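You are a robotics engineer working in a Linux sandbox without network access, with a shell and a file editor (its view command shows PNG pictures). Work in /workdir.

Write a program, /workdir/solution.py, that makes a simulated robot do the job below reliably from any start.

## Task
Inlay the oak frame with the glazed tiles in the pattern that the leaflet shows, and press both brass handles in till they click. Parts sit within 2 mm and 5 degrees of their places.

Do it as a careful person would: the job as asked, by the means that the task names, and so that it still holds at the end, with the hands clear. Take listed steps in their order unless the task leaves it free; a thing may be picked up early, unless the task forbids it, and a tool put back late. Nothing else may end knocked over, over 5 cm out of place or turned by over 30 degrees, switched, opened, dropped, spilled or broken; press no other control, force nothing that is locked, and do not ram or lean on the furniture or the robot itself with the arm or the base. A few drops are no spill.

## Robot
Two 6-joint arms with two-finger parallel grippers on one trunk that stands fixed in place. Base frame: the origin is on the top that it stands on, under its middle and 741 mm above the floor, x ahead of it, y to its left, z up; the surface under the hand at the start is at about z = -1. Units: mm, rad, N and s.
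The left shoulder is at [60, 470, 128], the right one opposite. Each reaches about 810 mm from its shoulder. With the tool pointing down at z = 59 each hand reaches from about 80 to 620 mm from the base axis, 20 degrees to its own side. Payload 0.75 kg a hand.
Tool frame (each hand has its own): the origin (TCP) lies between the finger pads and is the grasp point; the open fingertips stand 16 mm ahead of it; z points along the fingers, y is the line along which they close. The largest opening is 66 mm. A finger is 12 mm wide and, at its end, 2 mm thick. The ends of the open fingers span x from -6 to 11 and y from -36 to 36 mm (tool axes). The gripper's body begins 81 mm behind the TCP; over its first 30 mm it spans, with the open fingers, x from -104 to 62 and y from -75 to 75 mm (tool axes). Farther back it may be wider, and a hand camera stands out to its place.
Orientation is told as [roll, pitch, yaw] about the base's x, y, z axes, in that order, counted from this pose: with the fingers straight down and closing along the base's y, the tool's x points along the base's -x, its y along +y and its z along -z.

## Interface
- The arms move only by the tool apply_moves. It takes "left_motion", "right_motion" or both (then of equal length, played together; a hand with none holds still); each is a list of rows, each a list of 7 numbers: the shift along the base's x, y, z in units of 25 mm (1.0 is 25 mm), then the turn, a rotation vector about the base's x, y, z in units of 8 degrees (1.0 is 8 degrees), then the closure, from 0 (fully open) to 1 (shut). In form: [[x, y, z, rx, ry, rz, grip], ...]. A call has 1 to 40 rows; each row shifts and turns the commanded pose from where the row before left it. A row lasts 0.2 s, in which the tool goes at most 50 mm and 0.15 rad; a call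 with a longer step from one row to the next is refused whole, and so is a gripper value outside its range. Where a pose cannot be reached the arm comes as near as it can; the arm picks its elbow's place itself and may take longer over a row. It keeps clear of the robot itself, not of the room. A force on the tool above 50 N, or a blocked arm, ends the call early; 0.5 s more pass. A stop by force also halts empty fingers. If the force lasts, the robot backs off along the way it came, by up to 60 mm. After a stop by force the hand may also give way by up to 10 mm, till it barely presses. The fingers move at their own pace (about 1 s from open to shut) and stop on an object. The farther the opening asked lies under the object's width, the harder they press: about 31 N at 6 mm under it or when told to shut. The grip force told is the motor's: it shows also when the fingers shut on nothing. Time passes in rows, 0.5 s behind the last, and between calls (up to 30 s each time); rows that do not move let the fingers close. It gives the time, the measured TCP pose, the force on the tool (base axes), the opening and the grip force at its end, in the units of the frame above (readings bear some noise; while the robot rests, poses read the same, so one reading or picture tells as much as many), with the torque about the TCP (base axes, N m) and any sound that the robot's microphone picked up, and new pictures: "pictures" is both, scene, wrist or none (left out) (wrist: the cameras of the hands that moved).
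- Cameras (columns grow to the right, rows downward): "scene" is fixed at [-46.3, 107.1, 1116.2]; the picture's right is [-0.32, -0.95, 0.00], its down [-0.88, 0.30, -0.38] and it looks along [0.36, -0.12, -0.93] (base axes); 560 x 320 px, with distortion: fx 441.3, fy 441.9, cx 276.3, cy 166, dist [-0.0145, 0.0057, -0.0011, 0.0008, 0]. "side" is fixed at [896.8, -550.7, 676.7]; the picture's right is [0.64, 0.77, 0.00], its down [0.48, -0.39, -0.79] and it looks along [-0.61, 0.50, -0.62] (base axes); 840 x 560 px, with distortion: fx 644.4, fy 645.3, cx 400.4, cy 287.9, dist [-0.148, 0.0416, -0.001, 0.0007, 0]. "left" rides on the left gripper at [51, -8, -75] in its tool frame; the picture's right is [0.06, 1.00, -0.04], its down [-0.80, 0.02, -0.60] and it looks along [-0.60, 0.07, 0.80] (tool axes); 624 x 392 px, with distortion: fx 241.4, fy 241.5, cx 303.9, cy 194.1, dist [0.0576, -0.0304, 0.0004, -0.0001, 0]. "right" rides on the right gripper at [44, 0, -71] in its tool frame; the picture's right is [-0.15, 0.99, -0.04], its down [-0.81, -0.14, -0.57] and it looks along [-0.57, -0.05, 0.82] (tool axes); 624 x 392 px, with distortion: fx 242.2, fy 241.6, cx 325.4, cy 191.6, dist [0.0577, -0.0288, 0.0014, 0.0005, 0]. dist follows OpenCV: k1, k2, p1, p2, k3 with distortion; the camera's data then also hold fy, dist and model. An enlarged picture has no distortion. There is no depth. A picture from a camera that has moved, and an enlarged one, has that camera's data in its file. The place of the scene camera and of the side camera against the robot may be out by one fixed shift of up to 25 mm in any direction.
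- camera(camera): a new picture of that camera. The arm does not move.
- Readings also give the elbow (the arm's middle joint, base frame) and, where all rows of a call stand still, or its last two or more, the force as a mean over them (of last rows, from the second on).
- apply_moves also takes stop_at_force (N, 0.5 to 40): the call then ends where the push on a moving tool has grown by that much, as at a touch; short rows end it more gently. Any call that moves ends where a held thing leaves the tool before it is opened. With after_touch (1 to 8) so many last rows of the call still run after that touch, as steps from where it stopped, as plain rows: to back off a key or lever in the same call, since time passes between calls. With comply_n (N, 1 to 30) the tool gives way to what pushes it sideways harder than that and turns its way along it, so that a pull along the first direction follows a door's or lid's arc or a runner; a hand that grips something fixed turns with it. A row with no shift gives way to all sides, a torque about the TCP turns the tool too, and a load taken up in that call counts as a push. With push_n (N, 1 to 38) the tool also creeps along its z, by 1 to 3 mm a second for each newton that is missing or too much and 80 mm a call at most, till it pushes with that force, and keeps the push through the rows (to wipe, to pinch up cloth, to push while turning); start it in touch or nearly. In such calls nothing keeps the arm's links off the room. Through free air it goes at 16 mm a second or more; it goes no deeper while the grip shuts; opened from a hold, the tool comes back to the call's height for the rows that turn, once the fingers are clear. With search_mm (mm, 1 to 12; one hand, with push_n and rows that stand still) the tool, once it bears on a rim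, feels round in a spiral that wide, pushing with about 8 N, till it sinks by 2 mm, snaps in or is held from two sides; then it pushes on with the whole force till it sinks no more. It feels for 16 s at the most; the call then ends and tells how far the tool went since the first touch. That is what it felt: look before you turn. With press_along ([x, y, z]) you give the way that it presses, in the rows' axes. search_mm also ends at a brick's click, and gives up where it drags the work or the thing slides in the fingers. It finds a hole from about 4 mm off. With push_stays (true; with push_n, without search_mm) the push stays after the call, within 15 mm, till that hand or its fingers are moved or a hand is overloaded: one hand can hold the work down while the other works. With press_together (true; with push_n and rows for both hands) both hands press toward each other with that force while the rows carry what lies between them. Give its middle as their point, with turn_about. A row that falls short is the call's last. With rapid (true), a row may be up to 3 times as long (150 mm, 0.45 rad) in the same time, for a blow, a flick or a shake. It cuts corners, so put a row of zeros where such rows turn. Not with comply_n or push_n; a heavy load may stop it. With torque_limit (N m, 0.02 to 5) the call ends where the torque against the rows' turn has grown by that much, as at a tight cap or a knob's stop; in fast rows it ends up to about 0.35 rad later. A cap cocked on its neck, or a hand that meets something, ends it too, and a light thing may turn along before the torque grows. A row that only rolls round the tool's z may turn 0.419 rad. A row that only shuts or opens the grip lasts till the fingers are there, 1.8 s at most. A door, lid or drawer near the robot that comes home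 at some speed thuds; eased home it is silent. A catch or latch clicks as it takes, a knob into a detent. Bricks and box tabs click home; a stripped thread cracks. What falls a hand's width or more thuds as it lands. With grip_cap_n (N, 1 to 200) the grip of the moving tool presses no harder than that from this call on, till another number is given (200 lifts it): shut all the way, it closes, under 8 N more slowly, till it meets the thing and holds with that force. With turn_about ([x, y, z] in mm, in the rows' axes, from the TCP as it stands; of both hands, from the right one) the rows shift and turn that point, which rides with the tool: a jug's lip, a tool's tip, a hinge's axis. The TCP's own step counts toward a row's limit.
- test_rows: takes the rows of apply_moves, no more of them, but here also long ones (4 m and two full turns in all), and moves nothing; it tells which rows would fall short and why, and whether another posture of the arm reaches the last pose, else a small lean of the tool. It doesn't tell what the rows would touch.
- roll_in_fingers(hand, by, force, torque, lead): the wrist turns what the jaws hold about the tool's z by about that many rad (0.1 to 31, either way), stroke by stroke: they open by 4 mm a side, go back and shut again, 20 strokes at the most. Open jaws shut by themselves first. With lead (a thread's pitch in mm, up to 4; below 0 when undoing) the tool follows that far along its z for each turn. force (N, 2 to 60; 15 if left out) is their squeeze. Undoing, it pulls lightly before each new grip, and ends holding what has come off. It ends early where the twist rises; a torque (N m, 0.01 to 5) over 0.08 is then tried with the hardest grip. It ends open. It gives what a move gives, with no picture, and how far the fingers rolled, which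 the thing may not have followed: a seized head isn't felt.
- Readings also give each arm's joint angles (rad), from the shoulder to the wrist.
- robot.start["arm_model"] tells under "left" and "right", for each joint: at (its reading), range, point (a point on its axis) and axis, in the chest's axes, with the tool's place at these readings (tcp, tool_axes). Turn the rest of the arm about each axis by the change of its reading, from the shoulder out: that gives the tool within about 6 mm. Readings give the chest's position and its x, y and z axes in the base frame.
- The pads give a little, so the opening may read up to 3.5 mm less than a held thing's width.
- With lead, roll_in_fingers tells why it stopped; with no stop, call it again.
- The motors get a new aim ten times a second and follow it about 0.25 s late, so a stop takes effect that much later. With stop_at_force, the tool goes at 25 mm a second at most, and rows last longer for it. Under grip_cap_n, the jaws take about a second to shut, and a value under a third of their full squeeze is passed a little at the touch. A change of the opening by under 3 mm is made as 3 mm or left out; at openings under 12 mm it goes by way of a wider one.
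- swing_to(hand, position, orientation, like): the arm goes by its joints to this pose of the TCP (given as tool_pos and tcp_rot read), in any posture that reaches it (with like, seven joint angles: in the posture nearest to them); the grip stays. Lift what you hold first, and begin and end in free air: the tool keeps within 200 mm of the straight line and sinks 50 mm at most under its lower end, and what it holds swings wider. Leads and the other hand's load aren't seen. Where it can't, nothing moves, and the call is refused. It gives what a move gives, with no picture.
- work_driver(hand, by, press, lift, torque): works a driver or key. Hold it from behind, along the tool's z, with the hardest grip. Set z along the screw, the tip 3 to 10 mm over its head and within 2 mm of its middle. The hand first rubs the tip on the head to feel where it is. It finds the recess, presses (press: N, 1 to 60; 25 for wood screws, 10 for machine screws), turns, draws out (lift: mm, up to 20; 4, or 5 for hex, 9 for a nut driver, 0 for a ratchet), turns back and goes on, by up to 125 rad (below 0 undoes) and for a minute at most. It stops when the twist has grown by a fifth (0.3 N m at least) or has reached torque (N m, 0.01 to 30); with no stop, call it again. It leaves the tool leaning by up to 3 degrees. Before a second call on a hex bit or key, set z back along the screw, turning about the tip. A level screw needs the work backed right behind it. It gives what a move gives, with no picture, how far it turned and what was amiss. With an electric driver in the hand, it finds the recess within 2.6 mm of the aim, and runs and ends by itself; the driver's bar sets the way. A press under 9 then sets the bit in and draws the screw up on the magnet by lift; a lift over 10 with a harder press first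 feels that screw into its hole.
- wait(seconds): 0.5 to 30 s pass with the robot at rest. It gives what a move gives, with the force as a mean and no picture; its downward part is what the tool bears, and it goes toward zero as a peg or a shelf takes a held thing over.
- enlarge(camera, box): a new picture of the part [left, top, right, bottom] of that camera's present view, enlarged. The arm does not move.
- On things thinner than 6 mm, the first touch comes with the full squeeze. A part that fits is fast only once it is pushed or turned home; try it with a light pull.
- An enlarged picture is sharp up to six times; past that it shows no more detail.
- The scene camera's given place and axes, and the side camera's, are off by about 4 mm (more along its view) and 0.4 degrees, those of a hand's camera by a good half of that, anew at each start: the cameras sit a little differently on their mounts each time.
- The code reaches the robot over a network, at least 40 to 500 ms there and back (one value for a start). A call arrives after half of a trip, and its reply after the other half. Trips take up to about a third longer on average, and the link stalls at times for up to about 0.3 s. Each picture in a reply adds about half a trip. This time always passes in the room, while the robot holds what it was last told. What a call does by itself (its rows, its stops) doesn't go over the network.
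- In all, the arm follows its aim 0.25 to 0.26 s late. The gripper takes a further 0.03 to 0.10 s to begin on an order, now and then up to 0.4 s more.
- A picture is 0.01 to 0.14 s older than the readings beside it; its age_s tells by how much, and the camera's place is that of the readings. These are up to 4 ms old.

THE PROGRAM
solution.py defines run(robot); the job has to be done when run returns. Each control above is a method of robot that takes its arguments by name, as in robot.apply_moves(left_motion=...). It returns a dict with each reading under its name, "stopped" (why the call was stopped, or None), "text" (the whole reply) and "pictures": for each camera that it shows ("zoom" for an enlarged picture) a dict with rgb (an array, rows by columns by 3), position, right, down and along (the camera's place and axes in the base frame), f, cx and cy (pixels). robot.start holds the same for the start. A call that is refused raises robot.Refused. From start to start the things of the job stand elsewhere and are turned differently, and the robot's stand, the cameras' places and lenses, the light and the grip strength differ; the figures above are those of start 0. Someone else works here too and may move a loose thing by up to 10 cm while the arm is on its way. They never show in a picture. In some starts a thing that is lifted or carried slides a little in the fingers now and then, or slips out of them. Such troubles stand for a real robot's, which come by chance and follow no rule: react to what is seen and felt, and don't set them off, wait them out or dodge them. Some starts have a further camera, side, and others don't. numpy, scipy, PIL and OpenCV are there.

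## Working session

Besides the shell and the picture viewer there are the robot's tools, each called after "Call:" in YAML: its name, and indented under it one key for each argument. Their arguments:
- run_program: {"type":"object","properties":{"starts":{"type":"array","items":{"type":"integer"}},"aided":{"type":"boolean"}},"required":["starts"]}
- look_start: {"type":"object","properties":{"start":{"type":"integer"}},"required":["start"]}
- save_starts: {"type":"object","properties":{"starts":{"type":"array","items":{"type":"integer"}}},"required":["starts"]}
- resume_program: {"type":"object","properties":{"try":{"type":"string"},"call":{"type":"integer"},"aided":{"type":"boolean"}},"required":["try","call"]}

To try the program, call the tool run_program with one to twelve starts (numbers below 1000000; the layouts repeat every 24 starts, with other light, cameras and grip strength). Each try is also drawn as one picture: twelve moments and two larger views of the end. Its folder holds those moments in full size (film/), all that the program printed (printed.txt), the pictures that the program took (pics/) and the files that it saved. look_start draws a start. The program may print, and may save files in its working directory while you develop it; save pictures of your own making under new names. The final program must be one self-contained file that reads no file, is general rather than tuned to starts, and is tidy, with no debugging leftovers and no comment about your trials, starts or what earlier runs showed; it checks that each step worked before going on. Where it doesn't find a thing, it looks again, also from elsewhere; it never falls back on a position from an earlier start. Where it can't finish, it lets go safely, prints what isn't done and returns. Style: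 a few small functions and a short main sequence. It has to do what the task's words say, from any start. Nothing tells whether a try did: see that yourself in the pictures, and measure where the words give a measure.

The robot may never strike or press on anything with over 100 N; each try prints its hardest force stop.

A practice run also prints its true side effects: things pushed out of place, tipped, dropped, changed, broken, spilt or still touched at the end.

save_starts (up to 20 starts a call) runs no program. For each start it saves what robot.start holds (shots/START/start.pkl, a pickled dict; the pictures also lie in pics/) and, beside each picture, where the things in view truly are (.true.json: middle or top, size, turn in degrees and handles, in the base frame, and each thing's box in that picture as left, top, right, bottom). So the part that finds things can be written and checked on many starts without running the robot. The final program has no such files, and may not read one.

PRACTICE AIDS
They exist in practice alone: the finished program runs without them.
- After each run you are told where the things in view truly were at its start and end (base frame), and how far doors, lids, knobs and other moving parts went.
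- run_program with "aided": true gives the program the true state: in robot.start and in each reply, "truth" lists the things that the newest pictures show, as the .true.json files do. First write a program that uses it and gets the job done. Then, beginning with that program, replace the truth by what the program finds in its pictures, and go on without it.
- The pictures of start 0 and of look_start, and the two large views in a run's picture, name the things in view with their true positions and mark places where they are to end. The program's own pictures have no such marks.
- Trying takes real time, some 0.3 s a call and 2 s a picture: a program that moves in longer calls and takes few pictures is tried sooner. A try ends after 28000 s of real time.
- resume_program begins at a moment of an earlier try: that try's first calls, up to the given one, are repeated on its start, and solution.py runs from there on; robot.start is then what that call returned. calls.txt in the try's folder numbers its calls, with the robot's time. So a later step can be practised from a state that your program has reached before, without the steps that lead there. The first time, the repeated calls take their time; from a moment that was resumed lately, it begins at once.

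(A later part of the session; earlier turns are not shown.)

```bash
cd /workdir && cat src/30* src/40* src/50*
```

```text
# ---------------------------------------------------------------- the arms

JOINTS = [0, 1, 3, 4, 5, 6]             # the readings that belong to real joints
KINK = 0.196                            # the elbow's reading with the arm stretched
OPEN = 66.0
BODY = [grid((-35, 0, 35), (-75, -38, 0, 38, 75), (-81, -125)),        # rails
        grid((-104, -75, -45), (-25, 0, 25), (-81, -110, -145)),       # bracket
        grid((40, 62), (-22, 22), (-62, -100)),                        # camera
        grid((-40, 40), (-40, 40), (-160, -200, -240))]                # wrist


def fingers(opening):
    """Points on each of the two fingers in the tool frame, for one opening or several."""
    x, y, back = np.vstack([grid((-1, 0, 1), (0, 1), (0, 4, 10, 20, 35, 60)), grid((-0.5, 0.5), (0, 1), [0])]).T
    finger = np.c_[x * (6.3 + 0.21 * back), y * (2 + 0.4 * back), -back] + np.multiply.outer(opening, [Y / 2])
    return [TIP + finger * (1, side, 1) for side in (-1, 1)]


class Arm:
    """An arm with its camera. Its poses are true ones, corrected by `zero` and `mount`."""

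    def __init__(self, robot, name):
        self.robot, self.name, self.side = robot, name, 1 if name == "left" else -1
        model = robot.start["arm_model"][name]
        links = np.diff([model["point"][index] for index in (1, 3, 5)] + [model["tcp"]], axis=0)
        self.shoulder, self.lengths = model["point"][1] + np.round(robot.start["chest position"]), norm(links, axis=1)
        self.signs = np.where([1, 0, 0, 1, 0, 1], np.sign(model["axis"][0][2]), 1)
        self.range = np.array(model["range"])[JOINTS]
        self.range[2, 0] = KINK + 0.05
        self.zero = np.zeros(6)         # true joint angles less their readings
        self.camera, self.snapped = Camera(robot, name), False
        self.read(robot.wait(seconds=0.5))
        self.mount = inv(self.pose) @ camera_pose(self.camera.whole)
        self.opening = self.width
        self.aim = None                 # joint angles of the commanded pose, where known

    def read(self, reply):
        """Take the joint angles from the tool's pose, which is told more finely than they are."""
        turn = Rotation.from_euler("xyz", reply[self.name + "_tcp_rot"]).as_rotvec()
        self.joints = self.solve(pose(reply[self.name + "_tool_pos"], turn) @ DOWN)[0][0] + self.zero
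        self.width = reply[self.name + "_width"]
        self.force = np.array(reply[self.name + "_wrist_force"])
        self.snapped |= any(sound in str(reply.get("heard")) for sound in ("snap", "click"))

    def chain(self, joints):
        """The tool's pose at these true joint angles."""
        (waist, shoulder, elbow, twist, bend, roll), (upper, fore, hand) = joints * self.signs, self.lengths
        return (pose(self.shoulder, waist * Z) @ turned((shoulder + KINK) * Y) @ pose(upper * Z, (elbow - KINK) * Y)
                @ pose(fore * Z, twist * Z) @ turned(bend * Y) @ pose(hand * Z, roll * Z))

    def pose_at(self, joints):
        return self.chain(joints + self.zero)

    @property
    def pose(self):
        return self.pose_at(self.joints)

    def solve(self, goals):
        """For each goal the joint readings that put the tool there, and how far they keep from their limits."""
        goals, (upper, fore, hand) = np.reshape(goals, (-1, 4, 4)), self.lengths
        wrist = goals[:, :3, 3] - hand * goals[:, :3, 2] - self.shoulder
        elbow = np.arccos((((wrist ** 2).sum(1) - upper ** 2 - fore ** 2) / (2 * upper * fore)).clip(-1, 0.992))
        shoulder = np.arccos(unit(wrist)[:, 2]) - np.arctan2(fore * np.sin(elbow), upper + fore * np.cos(elbow))
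        turn = (Rotation.from_euler("ZY", np.c_[heading(wrist.T), shoulder + elbow]).inv().as_matrix() @ goals[:, :3, :3]).T
        joints = np.c_[heading(wrist.T), shoulder - KINK, elbow + KINK, heading(turn[2]), np.arccos(turn[2, 2].clip(-1, 1)),
                       np.arctan2(turn[1, 2], -turn[0, 2])] * self.signs - self.zero
        return joints, np.c_[joints - self.range[:, 0], self.range[:, 1] - joints, joints[:, 4] - 0.2].min(1)

    def reaches(self, goals):
        return self.solve(goals)[1] > 0.15

    def anchor(self):
        """Make the commanded pose known by commanding the pose that the arm has."""
        self.aim = self.joints - self.sag(self.joints)
        tool = self.chain(self.aim)
        angles = Rotation.from_matrix((tool @ DOWN)[:3, :3]).as_euler("xyz")
        self.read(self.robot.swing_to(hand=self.name, position=tool[:3, 3].tolist(), orientation=angles.tolist(),
                                      like=np.insert(self.aim, 2, 0).tolist()))

    def sag(self, joints, way=0):
        """How far weight and friction keep the joints from their aim as they move this way."""
        (_, upper, fore, twist, bend, _), sin, cos = joints + (0, KINK, joints[1], 0, 0, 0), np.sin, np.cos
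        load = 5.7 * sin(upper) + 3.3 * sin(fore)       # N m at the shoulder
        weight = [0, 3 * load, 1 + 7 * sin(fore), -10 * sin(fore) * sin(twist) * sin(bend),
                  6.5 * (cos(fore) * sin(bend) + sin(fore) * cos(twist) * cos(bend)), 0]
        return (weight - way * np.array([2.4, 5 + 1.5 * abs(load), 7.5, 3.3, 4, 3.2])) / 1000

    def rows(self, aims, start):
        tools = [self.chain(joints) for joints in [start, *aims]]
        closure = float(np.clip(1 - self.opening / OPEN, 0, 1))
        return [(between(a, b) / np.repeat([25, 8 * DEG], 3)).tolist() + [closure] for a, b in zip(tools, tools[1:])]

    def send(self, aims):
        """Command these joint aims one after the other."""
        for first in range(0, len(aims), 40):
            batch = aims[first:first + 40]
            reply = self.robot.apply_moves(**{self.name + "_motion": self.rows(batch, self.aim)})
            self.read(reply)
            self.aim = batch[-1]
            if reply["stopped"] or "out of reach" in reply["text"]:
                print([l[:200] for l in reply["text"].split("\n") if "out of reach" in l]) #DEV
                raise Trouble(f"the {self.name} arm was stopped: {reply['stopped'] or 'out of reach'}")

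    def follow(self, path):
        """Take the joints along the path, each aimed so far ahead that it does move."""
        steps = np.diff([self.joints, *path], axis=0)
        ways = np.sign(steps) * (abs(steps) > 3e-4)
        taut = [self.joints - self.sag(self.joints, 0.6 * ways[0])] * (len(path) > 1)
        self.send(self.paced(taut + [joints - self.sag(joints, way) for joints, way in zip(path, ways)]))
        if abs(self.joints - path[-1]).max() > 0.12:
            raise Trouble(f"the {self.name} arm fell short")

    def paced(self, aims):
        """The aims with long steps divided into rows, and without the steps too small for the arm to notice."""
        result = [self.aim]
        for aim in aims:
            change = between(self.chain(result[-1]), self.chain(aim))
            steps = int(max(norm(change[:3]) / 46, norm(change[3:]) / 0.146) + 0.992)
            result += list(np.linspace(result[-1], aim, steps + 1)[1:])
        return result[1:]

    def path(self, goals):
        """For each goal the joint readings that bring the tool as near as can be."""
        return list(np.clip(self.solve(goals)[0], *(self.range + (0.04, -0.04)).T))

    def straight(self, start, goal, stride=25.0):
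        """Joint path along a straight line, `stride` mm a row."""
        change = between(start, goal)
        steps = int(max(norm(change[:3]) / stride, norm(change[3:]) / 0.12)) + 1
        return self.path([moved(start, change * (step + 1) / steps) for step in range(steps)])

    def move(self, goal, stride=10.0):
        self.follow(self.straight(self.pose, goal, stride))

    def route(self, goal, height):
        """Joint path up to `height` at least, across with the wrist on a straight line, and down to the goal."""
        start, end = ends = [raised(tool, max(0, height - tool[2, 3])) for tool in (self.pose, goal)]
        first, last = self.path(ends)
        tools = [self.pose_at(joints) for joints in np.linspace(first, last, 7)]
        swing = 6 * max(norm(between(a, b)[3:]) for a, b in zip(tools, tools[1:]))
        tools = []
        for share in np.linspace(0, 1, int(max(norm((end - start)[:3, 3]) / 40, swing / 0.135)) + 2)[1:]:
            tool, blend = self.pose_at(first + share * (last - first)), start + share * (end - start)
            wrist = (blend[:3, 3] - self.lengths[2] * blend[:3, 2] - self.shoulder)[:2]
            wrist += unit(wrist) * max(0, 230 - norm(wrist)) * np.sin(share * np.pi)
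            tool[:3, 3] = *(self.shoulder[:2] + wrist + self.lengths[2] * tool[:2, 2]), blend[2, 3]
            tools.append(tool)
        return (self.straight(self.pose, start) * int(height > self.pose[2, 3]) + self.path(tools)
                + self.straight(end, goal) * int(height > goal[2, 3]))

    def travel(self, goal, height):
        self.follow(self.route(goal, height))

    def settle(self, goal, within, tries, points=TIP + grid((-20, 20), (-20, 20), [0])):
        """Bring these points of the tool to rest where they are at the goal, by the wrist alone if that will do."""
        def miss(tool):
            gaps = carry(tool, points) - carry(goal, points)
            return max(norm(gaps[:, :2], axis=1).max() / within, abs(gaps[:, 2]).max() / (within + 0.6))

        extra = np.zeros(6)
        for _ in range(tries):
            if miss(self.pose) < 1:
                break
            error, before = between(np.eye(4), inv(self.pose) @ goal), self.joints
            swing = np.cross(Z, error[:3]) / self.lengths[2] + error[5] * Z
            swung = self.pose @ pose(-self.lengths[2] * Z, swing) @ pose(self.lengths[2] * Z)
            change = self.path([swung if miss(swung) < 0.85 and before[4] > 0.5 else goal])[0] - before
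            change *= abs(change) > 0.001
            self.send(self.paced([before + change + extra - self.sag(before, 0.9 * np.sign(change))]))
            extra = np.clip(extra + 0.2 * (before + change - self.joints), -0.008, 0.008)

    def yielding(self, force):
        """How far the joints have to be aimed beyond where they are for the tool to push with this force."""
        levers = [(self.pose_at(self.joints + turn) - self.pose)[:3, 3] for turn in np.eye(6) / 1000]
        return np.array([3, 3, 3, 8, 8, 0]) / 1000 * (levers @ force)

    def grip(self, opening):
        """Open or shut the fingers to this opening and wait till they are there."""
        self.opening = opening
        self.send([self.aim] * 2)

    def look(self, points=None, margin=0.0):
        return self.masked(self.camera.look(self.pose @ self.mount, points, margin))

    def masked(self, view, pieces=()):
        knuckles = [grid((-10, 24), side * (self.width / 2 + np.array([9, 48])), (-42, -72)) for side in (-1, 1)]
        leeway = grid(*[(-0.7, 0.7)] * 3)[:, None]
        view.clear &= ~view.cover([carry(self.pose, np.vstack(piece + leeway))
                                   for piece in [*fingers(self.width), *knuckles, *pieces]], 2)
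        return view

    def park(self):
        spot = pose((190, self.side * 680, 200), self.side * Z) @ DOWN
        if norm(between(self.pose, spot)[:3]) > 30:
            self.travel(spot, 150)
# ---------------------------------------------------------------- calibration on the frame

def find_frame(scene):
    """The frame's pose as the scene camera sees it from its given place."""
    middle = np.array([330.0, 0, 20])
    view = scene.look(camera_pose(scene.whole), middle + grid((-190, 190), (-290, 290), [0]))
    guesses = [pose(middle + rise * Z, yaw * DEG * Z) for yaw in range(60, 121, 2) for rise in (-20, 20)]
    place, found = best_fit([view], FRAME, search(view, FRAME, guesses, 150, 2), reach=10, spread=(50, DEG))
    if found < 0.5:
        raise Trouble("the frame was not found")
    view = scene.look(view.camera, carry(place, FRAME.corners), 10)
    return fit([view], FRAME, place, 4, (30, 30, 30, 0.2 * DEG, 0.2 * DEG, DEG),
               pose(place[:3, 3], heading(place[:, 0]) * Z))[0]


def sight_frame(view, frame):
    """The frame's pose in the camera's own axes, where the camera may be some degrees out."""
    maps = view.edge_maps(2)
    turns = Rotation.from_rotvec(grid(np.arange(-9, 9.1, 0.6), np.arange(-9, 9.1, 0.6), np.arange(-9, 9.1, 1.5)) * DEG)
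    guesses = []
    for shift in 14 * np.vstack([0 * Z, np.eye(3), -np.eye(3)]):
        points, _, normals, _ = view.outline(FRAME, pose(shift) @ frame)
        thin = slice(None, None, 1 + len(points) // 150)
        ways = np.round(heading(normals[thin].T) * WAYS / np.pi).astype(int) % WAYS
        local = carry(inv(view.camera), points[thin]) @ turns.inv().as_matrix()
        pixels = (view.centre + view.f * local[..., :2] / local[..., 2:]) / 2
        pixels = np.clip(pixels, 0, view.size // 2 - 1).astype(int)
        best = turns[maps[ways, pixels[..., 1], pixels[..., 0]].sum(1).argmax()]
        guesses.append(view.camera @ turned(best.as_rotvec()) @ inv(view.camera) @ pose(shift) @ frame)
    place, found = best_fit([view], FRAME, guesses, reach=7, spread=(50, 20 * DEG))
    return inv(view.camera) @ place if found > 0.5 else None


def adjust(arms, mounts, sightings, frame):
    """Fit joint zeros, camera mounts and the frame's pose to the sightings; gives that pose."""
    spread = np.r_[np.tile(np.r_[np.array([1, 1, 1, 3, 3, 3]) * DEG, [2.5] * 3, [0.3 * DEG] * 3], 2), 20, 20, 20, DEG]

    def errors(values):
        for arm, mount, own in zip(arms, mounts, (values * spread)[:24].reshape(2, 12)):
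            arm.zero, arm.mount = own[:6], moved(mount, own[6:])
        place = moved(frame, np.insert((values * spread)[24:], 3, (0, 0)))
        misses = [between(arm.pose_at(joints) @ arm.mount @ seen, place) / np.repeat([0.4, 0.15 * DEG], 3)
                  for arm, joints, seen in sightings]
        return np.concatenate([values, *misses])

    values = least_squares(errors, np.zeros(len(spread)), loss="soft_l1", f_scale=2, max_nfev=25).x
    print('   rms',errors(values)[28:].reshape(-1,6).std(0).round(2),(values*spread)[24:].round(2)) #DEV
    errors(values)
    return moved(frame, np.insert((values * spread)[24:], 3, (0, 0)))


def calibrate(arms, frame):
    """Let both hands view the frame in several postures, to learn where they truly are."""
    mounts, sightings = [arm.mount for arm in arms], []
    rough = frame = pose(frame[:3, 3], heading(frame[:, 0]) * Z)
    for arm in arms:
        # distance, offset to the arm's side, then yaw, pitch and roll in degrees
        for distance, aside, yaw, pitch, roll in [
                (170, 50, 70, -10, 0), (130, 40, 0, 0, 0), (110, 50, -40, 10, 20), (120, 40, 20, 0, 35),
                (110, 30, 90, -30, 0), (70, 60, 100, 5, 0), (110, 60, 130, 0, -25), (70, 70, 180, 0, 0)]:
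            target = frame[:3, 3] + arm.side * aside * Y
            tool = pose(target, -arm.side * yaw * DEG * Z) @ turned(np.array([-arm.side * roll, pitch, 0]) * DEG)
            tool = tool @ DOWN @ pose(-distance * Z)
            if arm.reaches(tool):
                arm.travel(tool, 0)
                seen = sight_frame(arm.look(), frame)
                print(arm.name,distance,yaw,seen is not None,between(arm.pose,tool).round(2)) #DEV
                if seen is not None:
                    sightings.append((arm, arm.joints, seen))
                    frame = adjust(arms, mounts, sightings, rough)
        arm.park()
        if sum(sighting[0] is arm for sighting in sightings) < 4:
            raise Trouble(f"the {arm.name} hand does not see the frame")
    return frame
# ---------------------------------------------------------------- what lies where

class Thing:
    """A body at a place; for a part also what is known of its colour."""

    def __init__(self, shape, place):
        self.shape, self.place = shape, place
        self.tint, self.seen_close, self.score = np.zeros(2), False, 1.0

    @property
    def middle(self):
        return carry(self.place, self.shape.middle)

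    @property
    def corners(self):
        return carry(self.place, self.shape.corners)

    @property
    def core(self):
        return carry(self.place, self.shape.core)

    @property
    def rim(self):
        return carry(self.place, self.shape.edges(1000 * self.place[2, :3])[:, :3])

    @property
    def colour(self):
        red, yellow = self.tint
        if self.shape is HANDLE:
            return "brass"
        if self.shape is SMALL or (self.shape is SQUARE and red - yellow / 2 > 0.25):
            return "red"
        if self.shape is SQUARE and red < -0.12:
            return "teal"
        return "yellow" if yellow > 0.55 else "white"

    def distance(self, points):
        return self.shape.distance(carry(inv(self.place), points))

    def misfit(self, goal):
        """How far its corners are from where they would be at the goal: sideways and in height."""
        gaps = self.corners - carry(self.nearest(goal), self.shape.corners)
        return norm(gaps[:, :2], axis=1).max(), abs(gaps[:, 2]).max()

    def nearest(self, goal):
        """Of the poses that come to the same as the goal, the one that is least turned from its own."""
        return max((goal @ twin for twin in self.shape.twins), key=lambda place: place[:3, 0] @ self.place[:3, 0])

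    def note_colour(self, view):
        """Glare only ever pales a glaze, so the strongest tint seen is kept."""
        self.tint = max(self.tint, view.tint(self.core), key=norm)


ROBOT = Thing(TRUNK, np.eye(4))


class Slot:
    """A part's place in the frame."""

    def __init__(self, colour, shape, place):
        self.colour, self.shape, self.place, self.filled = colour, shape, place, False

    def __str__(self):
        return f"{self.colour} {self.shape.name} at {self.place[:2, 3].round()}"


def clearance(things, points, most=30.0):
    """How far each point is from the nearest of the things, up to `most`."""
    flat = np.reshape(points, (-1, 3))
    result, low, high = np.full(len(flat), most), flat.min(0) - most, flat.max(0) + most
    for thing in things:
        corners = thing.corners
        if (corners.max(0) > low).all() and (corners.min(0) < high).all():
            near = flat[:, 2] < corners[:, 2].max() + most
            result[near] = np.minimum(result[near], thing.distance(flat[near]))
    return result.reshape(np.shape(points)[:-1])


def resting(shape, attitude, spot):
    """The shape in this attitude with its middle over the spot and its lowest point at its level."""
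    offset = np.append(carry(attitude, shape.middle)[:2], (shape.corners @ attitude[2, :3]).min())
    return pose(spot - offset) @ attitude


def gleam(view, points):
    """The share of the points that look more yellow than what is round them, as a brass tube does."""
    yellow = [view.tones_at(points + shift) @ (-0.5, 1.5, -1) for shift in [0 * Z, *ring(0 * Z, 9)[:, :3]]]
    return np.mean(yellow[0] > np.quantile(yellow, 0.6, axis=0) + 0.1)


def recognise(view, shapes, spots, radius):
    """Unknown things of these shapes within `radius` of a spot, the best seen first."""
    things, unknown = [], view.unknown()
    for rare in (0, 1):
        for shape in shapes:
            guesses = [resting(shape, yawed(yaw) @ attitude, spot) for spot in spots for attitude in shape.attitudes[rare]
                       for yaw in range(0, 360 // (len(shape.twins) if attitude[2, 2] == 1 else 1), 6 + 3 * rare)]
            for guess, tilt in product(search(view, shape, guesses, radius), (DEG / 4, 20 * DEG)[rare:]):
                place, found = fit([view], shape, guess, 4, (10, 10, 4, tilt, tilt, 10 * DEG))
                print('      ', getattr(shape, 'name', 'strip'), rare, round(found, 2)) if VERBOSE>1 else 0 #DEV
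                thing = Thing(shape, place)
                thing.note_colour(view)
                shown, new = (view.sample(mask, view.pixels(thing.rim)).mean() for mask in (view.clear, unknown))
                thing.score = found - 0.03 * (rare + (tilt > DEG)) - ((place - guess)[2, 3] / 30) ** 2 - (1 - shown) ** 2
                thing.score += 0.4 * gleam(view, thing.core) if shape is HANDLE else 0
                if thing.score > 0.55 and new > 0.2 and clearance(view.known, thing.core).min() > -0.5:
                    things.append(thing)
        if any(thing.score > thing.shape.sure for thing in things):
            break
    return sorted(things, key=lambda thing: -thing.score)


class Bench:
    """The frame, the loose parts and all that the hands have to keep clear of."""

    def __init__(self, frame, view):
        guesses = [raised(frame, -BOARD) @ yawed(yaw) for yaw in np.arange(-8, 8.1, 0.5)]
        mat, found = best_fit([view], MAT, search(view, MAT, guesses, 120, 2.5), reach=8,
                              spread=(20, 20, 0.01, 1e-4, 1e-4, DEG))
        guesses = [mat @ pose((0, -175, MAT.bottom)) @ yawed(yaw) @ turned(60 * DEG * X) for yaw in range(170, 191)]
        leaflet, shown = best_fit([view], LEAFLET, search(view, LEAFLET, guesses, 100, 2.5), reach=10,
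                                  spread=(20, 20, 0.1, DEG, DEG, 3 * DEG))
        if min(found, shown) < 0.18:
            raise Trouble("the mat or the leaflet was not found")
        self.frame, self.mat, self.easel = Thing(FRAME, frame), Thing(MAT, mat), Thing(EASEL, leaflet)
        self.strips = [Thing(STRIP, fit([view], STRIP, mat @ pose((x, -110, 0)), 6, (5, 5, 0.01, 1e-4, 1e-4, DEG))[0])
                       for x in (-75, 75)]
        self.furniture = [self.easel, ROBOT]
        self.slots = [Slot(colour, shape, place) for colour, shape, places in STEPS for place in places]
        self.loose, self.doubtful = [], []
        self.failed = []                        # things that could not be taken as they were seen
        self.first = self.latest = view.halved()
        self.bare = copy(self.first)            # the scene camera's first view, to be moved along with the frame

    def place(self, slot):
        return self.frame.place @ slot.place

    def is_wood(self, thing):
        """Whether the scene camera sees only the bare frame or a strip where the thing would be."""
        core, view = thing.core, self.latest
        wood = (abs(carry(inv(self.frame.place), core)[:, :2]) < OUTER).all(1) & (view.change(self.bare, core) < 0.18)
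        for strip in self.strips:
            tone = np.median(view.tones_at(strip.core), axis=0)
            wood |= (strip.distance(core) < 20) & (norm(view.tones_at(core) - tone, axis=1) < 0.18)
        return wood.mean() > 0.5

    def slot_at(self, thing):
        """The slot of its shape that the thing lies in, or nearly so."""
        return next((slot for slot in self.slots if slot.shape is thing.shape and thing.misfit(self.place(slot))[0] < 9), None)

    def laid(self):
        return [Thing(slot.shape, self.place(slot)) for slot in self.slots if slot.filled]

    def ground(self):
        return [Thing(TABLE, self.mat.place), self.mat, self.frame] + self.strips + self.laid()

    def obstacles(self, but=None):
        return self.ground() + self.furniture + [thing for thing in self.loose if thing is not but]

    def under(self, point):
        """The spot on the table, mat or frame under the point."""
        column = grid(point[:1], point[1:2], self.mat.place[2, 3] + np.arange(30, -13, -0.5))
        return column[np.argmax(clearance(self.ground(), column) < 0.25)]

    def around(self, part):
        """The things that may hide some of the part."""
        return [thing for thing in [self.frame] + self.laid() + self.loose
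                if thing is not part and thing.distance(part.middle) < 60]

    def put_right(self, thing, view):
        """Level the thing on even ground, and shift it along the line of sight till it rests on the ground."""
        if self.slot_at(thing):
            return
        up = max((thing.place @ inv(thing.shape.attitudes[0][0] @ twin) for twin in thing.shape.twins), key=lambda at: at[2, 2])
        tilt, rough = np.cross(up[:3, 2], Z), np.ptp([self.under(point)[2] for point in thing.core[3::4]])
        if norm(tilt) < (3.5 if rough > 1 or thing.shape is HANDLE else 12) * DEG:
            thing.place = pose(thing.middle, tilt) @ pose(-thing.middle) @ thing.place
        shifts = np.outer(np.linspace(-0.04, 0.04, 201), (view.camera - thing.place)[:3, 3])
        shifts += np.outer(np.linspace(-5, 5, 201), unit(shifts[-1]))
        upright = thing.shape is HANDLE and thing.place[2, 2] > 0.95         # its pins may be in a strip's holes
        ground = [body for body in self.ground() if not (upright and body in self.strips)]
        leeway = ring(0 * Z, 2, 6)[:, None, None, :3]
        free = clearance(ground, thing.corners + shifts[:, None] + leeway).min(2).max(0) > 0.05
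        thing.place = pose(min(shifts[1:][free[1:] & ~free[:-1]], key=norm, default=0 * Z)) @ thing.place

    def missing(self):
        """The shapes of which fewer lie about than are still needed."""
        needed = [slot.shape for slot in self.slots if not slot.filled]
        return {shape for shape in needed if sum(thing.shape is shape for thing in self.loose) < needed.count(shape)}

    def leads(self, view):
        """Spots where the view shows corners that nothing known accounts for, plain and new ones first."""
        level = self.mat.place[2, 3]
        points = view.ground(2 * np.indices(view.size // 2).T.reshape(-1, 2), level + THICK)
        reach = (abs(points[:, :2] - (330, 0)) < (330, 660)).all(1)
        changed = np.minimum(self.latest.change(self.first, points), self.latest.change(self.bare, points)) > 0.25
        reach, changed = (cv2.resize(np.uint8(mask).reshape(view.size[::-1] // 2), view.size) for mask in (reach, changed))
        changed = cv2.dilate(cv2.erode(changed, np.ones((5, 5))), np.ones((9, 9)))
        fixed = [carry(thing.place, [end + z * Z for end in side[:2] for z in (thing.shape.bottom, thing.shape.top)])
                 for thing in [self.mat] + self.strips for side in thing.shape.sides]
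        reach &= ~view.cover([carry(self.easel.place, LEAFLET.corners), *TRUNK.pieces, *fixed], 3)
        slopes = gradients(cv2.GaussianBlur(np.float32(view.rgb), (0, 0), 0.5))
        slopes *= reach / (slopes[0] + slopes[1] + 200) / (1 + 2 * view.cover([self.frame.corners], 3))
        slopes[:2] += 5 * changed * slopes[:2].sum(0)       # where the scene has changed, any edge will do
        window = int(35 * view.f / (view.camera[2, 3] - level))
        while True:
            slopes *= view.unknown()
            xx, yy, xy = (cv2.blur(part, (window, window)) for part in slopes)
            pixel = cv2.minMaxLoc(xx + yy - np.hypot(xx - yy, 2 * xy))[3]
            print('   strength', (xx + yy - np.hypot(xx - yy, 2 * xy)).max()) if VERBOSE else 0 #DEV
            slopes *= cv2.circle(np.ones_like(reach), pixel, int(0.65 * window), 0, -1)
            yield self.under(view.ground(pixel, level + THICK / 2)[0])

    def renew(self, view):
        """See where the frame now is, and forget the loose things where the scene has changed."""
        guesses = [self.frame.place @ yawed(yaw) for yaw in range(-30, 31, 2)]
        place, found = best_fit([view], FRAME, [self.frame.place] + search(view, FRAME, guesses, 110, 2),
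                                reach=6, spread=(10, 10, 0.01, 1e-4, 1e-4, 2 * DEG))
        print('  renew', round(found, 2), d6(self.frame.place, place)) #DEV
        if found > 0.3 and self.frame.misfit(place)[0] > 0.7:
            self.bare.camera = place @ inv(self.frame.place) @ self.bare.camera
            self.frame.place = place
        before, self.latest, self.doubtful = self.latest, view.halved(), []
        self.loose = [thing for thing in self.loose if before.change(self.latest, thing.rim).mean() < 0.07]

    def survey(self, view):
        """Follow up the leads in the view till all parts are found."""
        view.known = self.loose + self.laid()
        holders = [carry(strip.place, x * X) for strip, x in product(self.strips, (-25, 25))]
        for count, spot in enumerate(chain(holders, islice(self.leads(view.halved()), 18 + len(self.slots) - len(view.known)))):
            if count > 7 and not self.missing():
                break
            print('   lead', spot.round()) if VERBOSE else 0 #DEV
            things = recognise(view.crop(spot, 110), (SQUARE, LARGE, SMALL, HANDLE), [spot], 40)
            things = [thing for thing in things if not self.is_wood(thing) and self.easel.distance(thing.middle) > 0]
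            for thing, failed in product(things, self.failed):
                thing.score -= 0.12 * (thing.shape is failed.shape and norm(thing.middle - failed.middle) < 12)
            things.sort(key=lambda thing: -thing.score)
            if things and things[0].score > (0.78 if things[0].shape in self.missing() else things[0].shape.sure):
                self.put_right(things[0], view)
                self.loose.append(things[0])
                view.known.append(things[0])
                print('      ', getattr(things[0].shape, 'name', 'strip'), p6(things[0].place), round(things[0].score, 2), things[0].tint) if VERBOSE else 0 #DEV
            else:
                self.doubtful += {thing.shape: thing for thing in reversed(things)}.values()
```

```bash
cd /workdir && cat src/60* src/70*
```

```text
# ---------------------------------------------------------------- choosing arm, grasp and way

Plan = namedtuple("Plan", "arm grasp aside width goal slot")    # no slot: the goal is a stop on the way


def room(obstacles, tools, pieces):
    """For each tool pose, how far these pieces of the hand keep from the obstacles."""
    points = np.concatenate(pieces, axis=-2)
    placed = points @ np.swapaxes(tools[..., :3, :3], -1, -2) + tools[..., None, :3, 3]
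    return (clearance(obstacles, placed, 24.0) - 0.05 * (TIP[2] - points[..., 2]).clip(0)).min(-1)


def allowed(arm, tools, opening):
    """For each tool pose, whether the robot will take it to be clear of itself; it goes by the poses commanded."""
    opening = np.broadcast_to(opening, len(tools))
    result = ROBOT.distance(tools[:, :3, 3]) > 100
    if not result.all():
        commanded = np.array([arm.chain(joints - arm.sag(joints)) for joints in arm.solve(tools[~result])[0]])
        result[~result] = room([ROBOT], commanded, fingers(opening[~result])) > 3
    return result


def strain(arms, obstacles, tools, opening):
    """For each arm and tool pose, how awkward it is; infinite where it can't be had."""
    tilt, opening = np.arccos(-tools[:, 2, 2].clip(-1, 1)), np.broadcast_to(opening, len(tools))
    costs = []
    for arm in arms:
        joints, margins = arm.solve(tools)
        fine = (margins > 0.15) & arm.reaches(raised(tools, 55)) & (tilt < 66 * DEG)
        if fine.any():
            fine[fine] = (allowed(arm, tools[fine], opening[fine])
                          & (room(obstacles, tools[fine], BODY + [piece - 45 * Z for piece in BODY[1::2]]) > 2)
                          & (room([ROBOT], tools[fine], fingers(opening[fine])) > 2))
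        cost = (tilt / 0.45) ** 2 + 0.4 / margins.clip(0.1) + 0.1 * joints[:, 5] ** 2
        costs.append(np.where(fine, cost + np.tanh(abs(joints - arm.joints).max(1)), np.inf))
    return np.array(costs)


def pick_costs(arms, obstacles, shape, place, onward=0):
    """For each arm and grasp the cost of picking the part up there and going on, and for each grasp its best shift."""
    tools, costs = place @ shape.grasps, np.tile(shape.costs, (2, 1)) + onward
    some = np.isfinite(costs).any(0)
    if some.any():
        costs[:, some] += strain(arms, obstacles, tools[some], shape.widths[some] + 10)
        costs[:, some] += np.where([arm.reaches(tools[some] @ pose(-45 * Z)) for arm in arms], 0, np.inf)
    some, best = np.isfinite(costs).any(0), np.zeros(len(tools), int)
    shifts = grid([0], (0, -3, 3), shape.depth * np.array([0, -0.25, -0.5, -0.8]))
    if some.any():
        gaps = np.array([room(obstacles, tools[some] @ pose(shift), fingers(shape.widths[some] + 10)) for shift in shifts])
        extras = np.where(gaps > 0.3, 0.7 * (3 - gaps).clip(0), np.inf) + abs(shifts) @ [[0], [0.4], [1.2]]
        costs[:, some] += extras.min(0)
        best[some] = extras.argmin(0)
    return costs, shifts[best]


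def put_costs(arms, obstacles, shape, place):
    """For each arm and grasp the cost of setting the part down there."""
    tools = raised(place, 11) @ shape.grasps
    costs = strain(arms, obstacles, place @ shape.grasps, shape.widths + 10)
    some = np.isfinite(costs).any(0)
    if some.any():
        costs[:, some] += np.where(room(obstacles, tools[some], fingers(shape.widths[some] + 6)) > 0.5, 0, np.inf)
    return costs


def stops(bench, thing):
    """Where a part may be set down on its way, the last stop first."""
    shape, frame = thing.shape, bench.frame.place
    spots = [*grid([120], (0, -70, 70), [0]), *carry(frame, grid((-220, 220), (-40, 40), [0]))]
    for kinds in (shape.attitudes[0], shape.attitudes[0] + shape.tipped(48)):
        yield [resting(shape, yawed(yaw) @ kind, bench.under(spot))
               for spot, kind, yaw in product(spots, kinds, range(0, 360, 45))]


def easiest(arms, obstacles, spots, opening):
    """The arm and tool pose that bring the fingertips to one of the spots with least strain, near the first if it can be."""
    tools, _, costs = pinches([(spot, 0, norm((spot - spots[0])[:, 3]) / 2) for spot in spots])
    costs = costs + strain(arms, obstacles, tools, opening)
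    if costs.min() == np.inf:
        raise Trouble(f"no hand gets to {spots[0][:3, 3].round()}")
    arm, tool = np.unravel_index(costs.argmin(), costs.shape)
    return arms[arm], tools[tool]


def plan_move(arms, bench, thing, slots, failures):
    """The next move that brings the part to one of the slots, by as few stops as can be, if there is one."""
    shape, obstacles = thing.shape, bench.obstacles(but=thing)
    others = bench.furniture + bench.laid() + [other for other in bench.loose if other is not thing]
    picks, shifts = pick_costs(arms, obstacles, shape, thing.place)
    if picks.min() == np.inf:
        return None
    picks += 2 * max(0, failures - 1) * np.random.default_rng(failures).random(picks.shape)
    onward = np.full(picks.shape, np.inf)
    for stage, places in enumerate(chain([map(bench.place, slots)], stops(bench, thing))):
        goals, costs = [], [np.full(picks.shape, np.inf)]
        for index, place in enumerate(places):
            part = Thing(shape, place)
            if stage == 0 or clearance(others, np.vstack([part.corners, part.core])).min() > 10:
                rest = pick_costs(arms, obstacles, shape, place, onward)[0].min() if stage else 0
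                for twin in shape.twins * int(rest < np.inf):
                    goals.append((place @ twin, None if stage else slots[index]))
                    costs.append(put_costs(arms, obstacles, shape, place @ twin) + rest)
        totals = costs + picks
        goal, arm, grasp = np.unravel_index(totals.argmin(), totals.shape)
        if totals.min() < np.inf:
            print('  plan', stage, arms[arm].name, 'cost', totals.min().round(1), 'pick', p6(thing.place @ shape.grasps[grasp] @ DOWN), shifts[grasp], 'put', p6(goals[goal - 1][0] @ shape.grasps[grasp] @ DOWN)) #DEV
            return Plan(arms[arm], shape.grasps[grasp] @ pose(shifts[grasp]), shifts[grasp, 1], shape.widths[grasp], *goals[goal - 1])
        onward = np.minimum(onward, np.min(costs, axis=0))
    return None


def way_out(bench, thing):
    """The free slide along the ground that gives the part most room."""
    steps = np.arange(0, 101, 4)
    shifts = np.multiply.outer(steps, ring(0 * Z, 1, 72)[:, :3])
    gaps = clearance(bench.obstacles(but=thing), thing.rim * (1, 1, 0) + thing.middle * Z + shifts[:, :, None]).min(2)
    free = np.minimum.accumulate(gaps) > min(gaps[0, 0], 3) - 1.5
    others = [other for other in bench.loose + [bench.frame] if other is not thing]
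    gain = sum(clearance(things, thing.middle + shifts, most) for things, most in ((bench.furniture, 75.0), (others, 50.0)))
    return shifts.reshape(-1, 3)[((gain - 0.1 * abs(steps[:, None] - 25)) * free).argmax()]
# ---------------------------------------------------------------- the robot at the bench

class Worker:
    """Both arms and the scene camera at the bench."""

    def __init__(self, robot):
        self.arms, self.scene = [Arm(robot, "left"), Arm(robot, "right")], Camera(robot, "scene")
        self.stand_clear()
        seen = find_frame(self.scene)
        frame = calibrate(self.arms, seen)
        self.scene_pose = frame @ inv(seen) @ camera_pose(self.scene.whole)
        view = self.scene.scan(self.scene_pose, 4)
        keep('cal', frame=frame, seen=seen, arms={a.name: (a.zero, a.mount) for a in self.arms}); print('frame', p6(frame)) #DEV
        self.bench = Bench(frame, view)

    def other(self, arm):
        return self.arms[arm is self.arms[0]]

    def stand_clear(self):
        for arm in self.arms:
            arm.anchor()
            arm.park()
            arm.grip(OPEN)

    def go(self, arm, goal, load=()):
        """Travel to the goal as low as the way is clear; `load` holds points of a carried part."""
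        opening = max(arm.width, arm.opening)
        arm.anchor()
        for height, gap in ((62, 8), (80, 8), (100, 6), (130, 3), (170, 0), (220, -5)):
            height += self.bench.mat.place[2, 3]
            path = arm.route(goal, height)
            tools = np.array([arm.pose_at(joints) for ends in zip([arm.joints, *path], path) for joints in np.linspace(*ends, 3)])
            tools = tools[tools[:, 2, 3] > height - 2]
            gaps = room(self.bench.obstacles(), tools, [*fingers(opening), *BODY, *load])
            if gaps.min() > gap and allowed(arm, tools, opening).all():
                return arm.follow(path)
        raise Trouble(f"the {arm.name} hand has no clear way")

    def watch(self, arm, point):
        """Bring the hand's camera to look at the point from the arm's own side."""
        arm.opening = OPEN
        self.go(arm, pose(point + (0, 215 * arm.side, 155)) @ yawed(-90 * arm.side) @ turned(-45 * DEG * Y) @ DOWN)

    def reach(self, arm, goal, opening):
        """Send the empty hand to the goal, once the other one is out of its way."""
        other, arm.opening = self.other(arm), opening
        if other.side * other.pose[1, 3] < 400 or other.pose[2, 3] < 150:
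            self.watch(other, np.array([320, 200 * other.side, 20]))
        self.go(arm, goal)

    def take_stock(self):
        """Find the loose parts anew: with the scene camera, and with the hands' cameras if some are missing."""
        self.stand_clear()
        view = self.scene.scan(self.scene_pose, 4)
        self.bench.renew(view)
        self.bench.survey(view)
        keep('scan', view, frame=self.bench.frame.place, filled=[s.filled for s in self.bench.slots]); print('  missing', [getattr(s, 'name', 'strip') for s in self.bench.missing()]) #DEV
        for (x, y, z, pitch), arm in product([(440, 130, 140, 0), (400, 370, 220, 0.45), (230, 150, 200, 0.2)], self.arms):
            if self.bench.missing():
                self.reach(arm, pose((x, y * arm.side, z), pitch * Y) @ DOWN, OPEN)
                view = arm.masked(arm.camera.scan(arm.pose @ arm.mount, 2))
                self.bench.survey(view)
                keep('hscan', view); print('  missing', [getattr(s, 'name', 'strip') for s in self.bench.missing()]) #DEV
        keep('stock', loose=[(getattr(t.shape, 'name', 'strip'), t.place, t.tint, t.score) for t in self.bench.loose]) #DEV

    def correction(self, view, blockers):
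        """The change of the view's camera pose that makes it agree with the frame."""
        frame, view.blockers = self.bench.frame.place, self.bench.laid() + blockers
        place, found = fit([view], FRAME, frame, 4, (1.0, 0.2 * DEG))
        keep('wide', view, nominal=frame, frame=place, filled=[s.filled for s in self.bench.slots]); self.note = getattr(self, 'note', '').split('|')[-1] + '|F%.2f %s' % (found, d6(frame, place)[:3]) #DEV
        if found < 0.3:
            raise Trouble("the frame is not where it was")
        return frame @ inv(place)

    def frame_views(self, arm, part):
        """Close views of the part from the hand over it and from the other one, put right by the frame."""
        watcher = self.other(arm)
        own = self.correction(arm.look(), [part])
        other = self.correction(arm.masked(watcher.look(self.bench.frame.corners, 15), BODY), [part])
        views = [hand.look(part.corners, 12) for hand in (arm, watcher)]
        views[1].camera = inv(own) @ other @ views[1].camera
        arm.masked(views[1], BODY)
        for view in views:
            view.camera, view.blockers = own @ view.camera, self.bench.around(part)
            keep('close', view, part=part.place, shape=part.shape.name) #DEV
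        return views

    def touch(self, spots, opening):
        """Set the fingertips down on one of the spots; gives the arm."""
        arm, tool = easiest(self.arms, self.bench.obstacles(), spots, opening)
        self.reach(arm, raised(tool, 9), opening)
        arm.settle(raised(tool, 4), 0.9, 10)
        arm.move(raised(tool, -1), 3)
        return arm

    def press(self, handle):
        """Press the handle down with two fingertips on its bar, harder and harder till it clicks."""
        arm = self.touch([pose(carry(handle.place, BAR * Z) + TUBE * Z, (heading(handle.place[:, 0]) + np.pi / 2) * Z)], 36)
        start, rest, give = arm.pose, arm.aim, arm.yielding(-Z)
        for force in range(6, 50, 4):
            if not arm.snapped and arm.force[2] < 42 and norm(between(start, arm.pose)[:3]) < 6:
                arm.send(arm.paced(np.linspace(arm.aim, rest + force * give, 3)))
                print('   press', force, arm.force, d6(start, arm.pose), arm.width, arm.snapped) #DEV
        arm.send(arm.paced(np.linspace(arm.aim, rest, 4)))
        arm.move(raised(start, 25))

    def slide(self, part, shift):
        """Slide the part along by so much, with the fingertips on top of it."""
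        tops = sorted(part.core[::2] + 5 * Z, key=lambda top: norm(top - part.middle))
        arm = self.touch([pose(top) @ yawed(yaw) for top in tops for yaw in range(0, 180, 30)], 0)
        start, give = arm.pose, arm.yielding(-(3 + norm(shift) / 25) * Z)
        print('  slide', shift, p6(start @ DOWN), arm.force) #DEV
        arm.follow([joints + give for joints in arm.straight(start, pose(shift) @ start, 1 + norm(shift) / 25)])
        print('  slid', d6(start, arm.pose), arm.force) #DEV
        arm.move(arm.pose @ pose(-30 * Z))

    def seat(self, part, slot):
        """Help a part at its slot to go right home, and see whether it has."""
        goal, handle = self.bench.place(slot), part.shape is HANDLE
        for attempt in range(4):
            arm = min(self.arms, key=lambda arm: norm(arm.pose[:3, 3] - goal[:3, 3]))
            if abs(self.other(arm).pose[1, 3] - goal[1, 3]) > 240:
                self.watch(self.other(arm), goal[:3, 3])
            part.place, _ = track(self.frame_views(arm, part), part.shape, part.place, (2, 2, 1, DEG, DEG, 2 * DEG))
            aside, height = part.misfit(goal)
            keep('measure', place=part.place); print('  SEAT', slot, round(aside, 2), round(height, 2), d6(part.nearest(goal), part.place), self.note) #DEV
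            if handle:
                slot.filled = height < (3 if any(arm.snapped for arm in self.arms) else 1 if attempt else 0)
            else:
                slot.filled = aside < 1.9 and height < 1.5
            if slot.filled or attempt == 3 or (handle and max(aside, height) > 6):
                break
            if handle:
                self.press(part)
            else:
                self.slide(part, 4 * unit(((goal - part.place)[:3, 3] + 10 * part.place[:3, 2]) * (1, 1, 0)))
            part.place = part.nearest(goal)
        if slot.filled:
            self.bench.loose.remove(part)
            self.forget_sounds()

    def forget_sounds(self):
        for arm in self.arms:
            arm.snapped = False

    def check(self):
        """Look the frame over from both sides; a slot whose part is no longer home counts as empty."""
        bench, views = self.bench, []
        self.stand_clear()
        for arm in self.arms:
            self.watch(arm, bench.frame.middle)
            views.append(arm.look(bench.frame.corners, 15))
            views[-1].camera = self.correction(views[-1], []) @ views[-1].camera
        for slot, part in zip([slot for slot in bench.slots if slot.filled], bench.laid()):
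            slot.filled = False
            for view in views:
                view.blockers = bench.around(part)
            part.place, found = fit(views, part.shape, part.place, 3, (2, 3 * DEG))
            slot.filled = found > 0.4 and max(part.misfit(bench.place(slot))) < 2.3
            if found > 0.4 and not slot.filled:
                part.note_colour(views[0])
                bench.loose.append(part)
            print('  CHECK', slot, round(found, 2), np.round(part.misfit(bench.place(slot)), 1), d6(bench.place(slot), part.place)) #DEV
```

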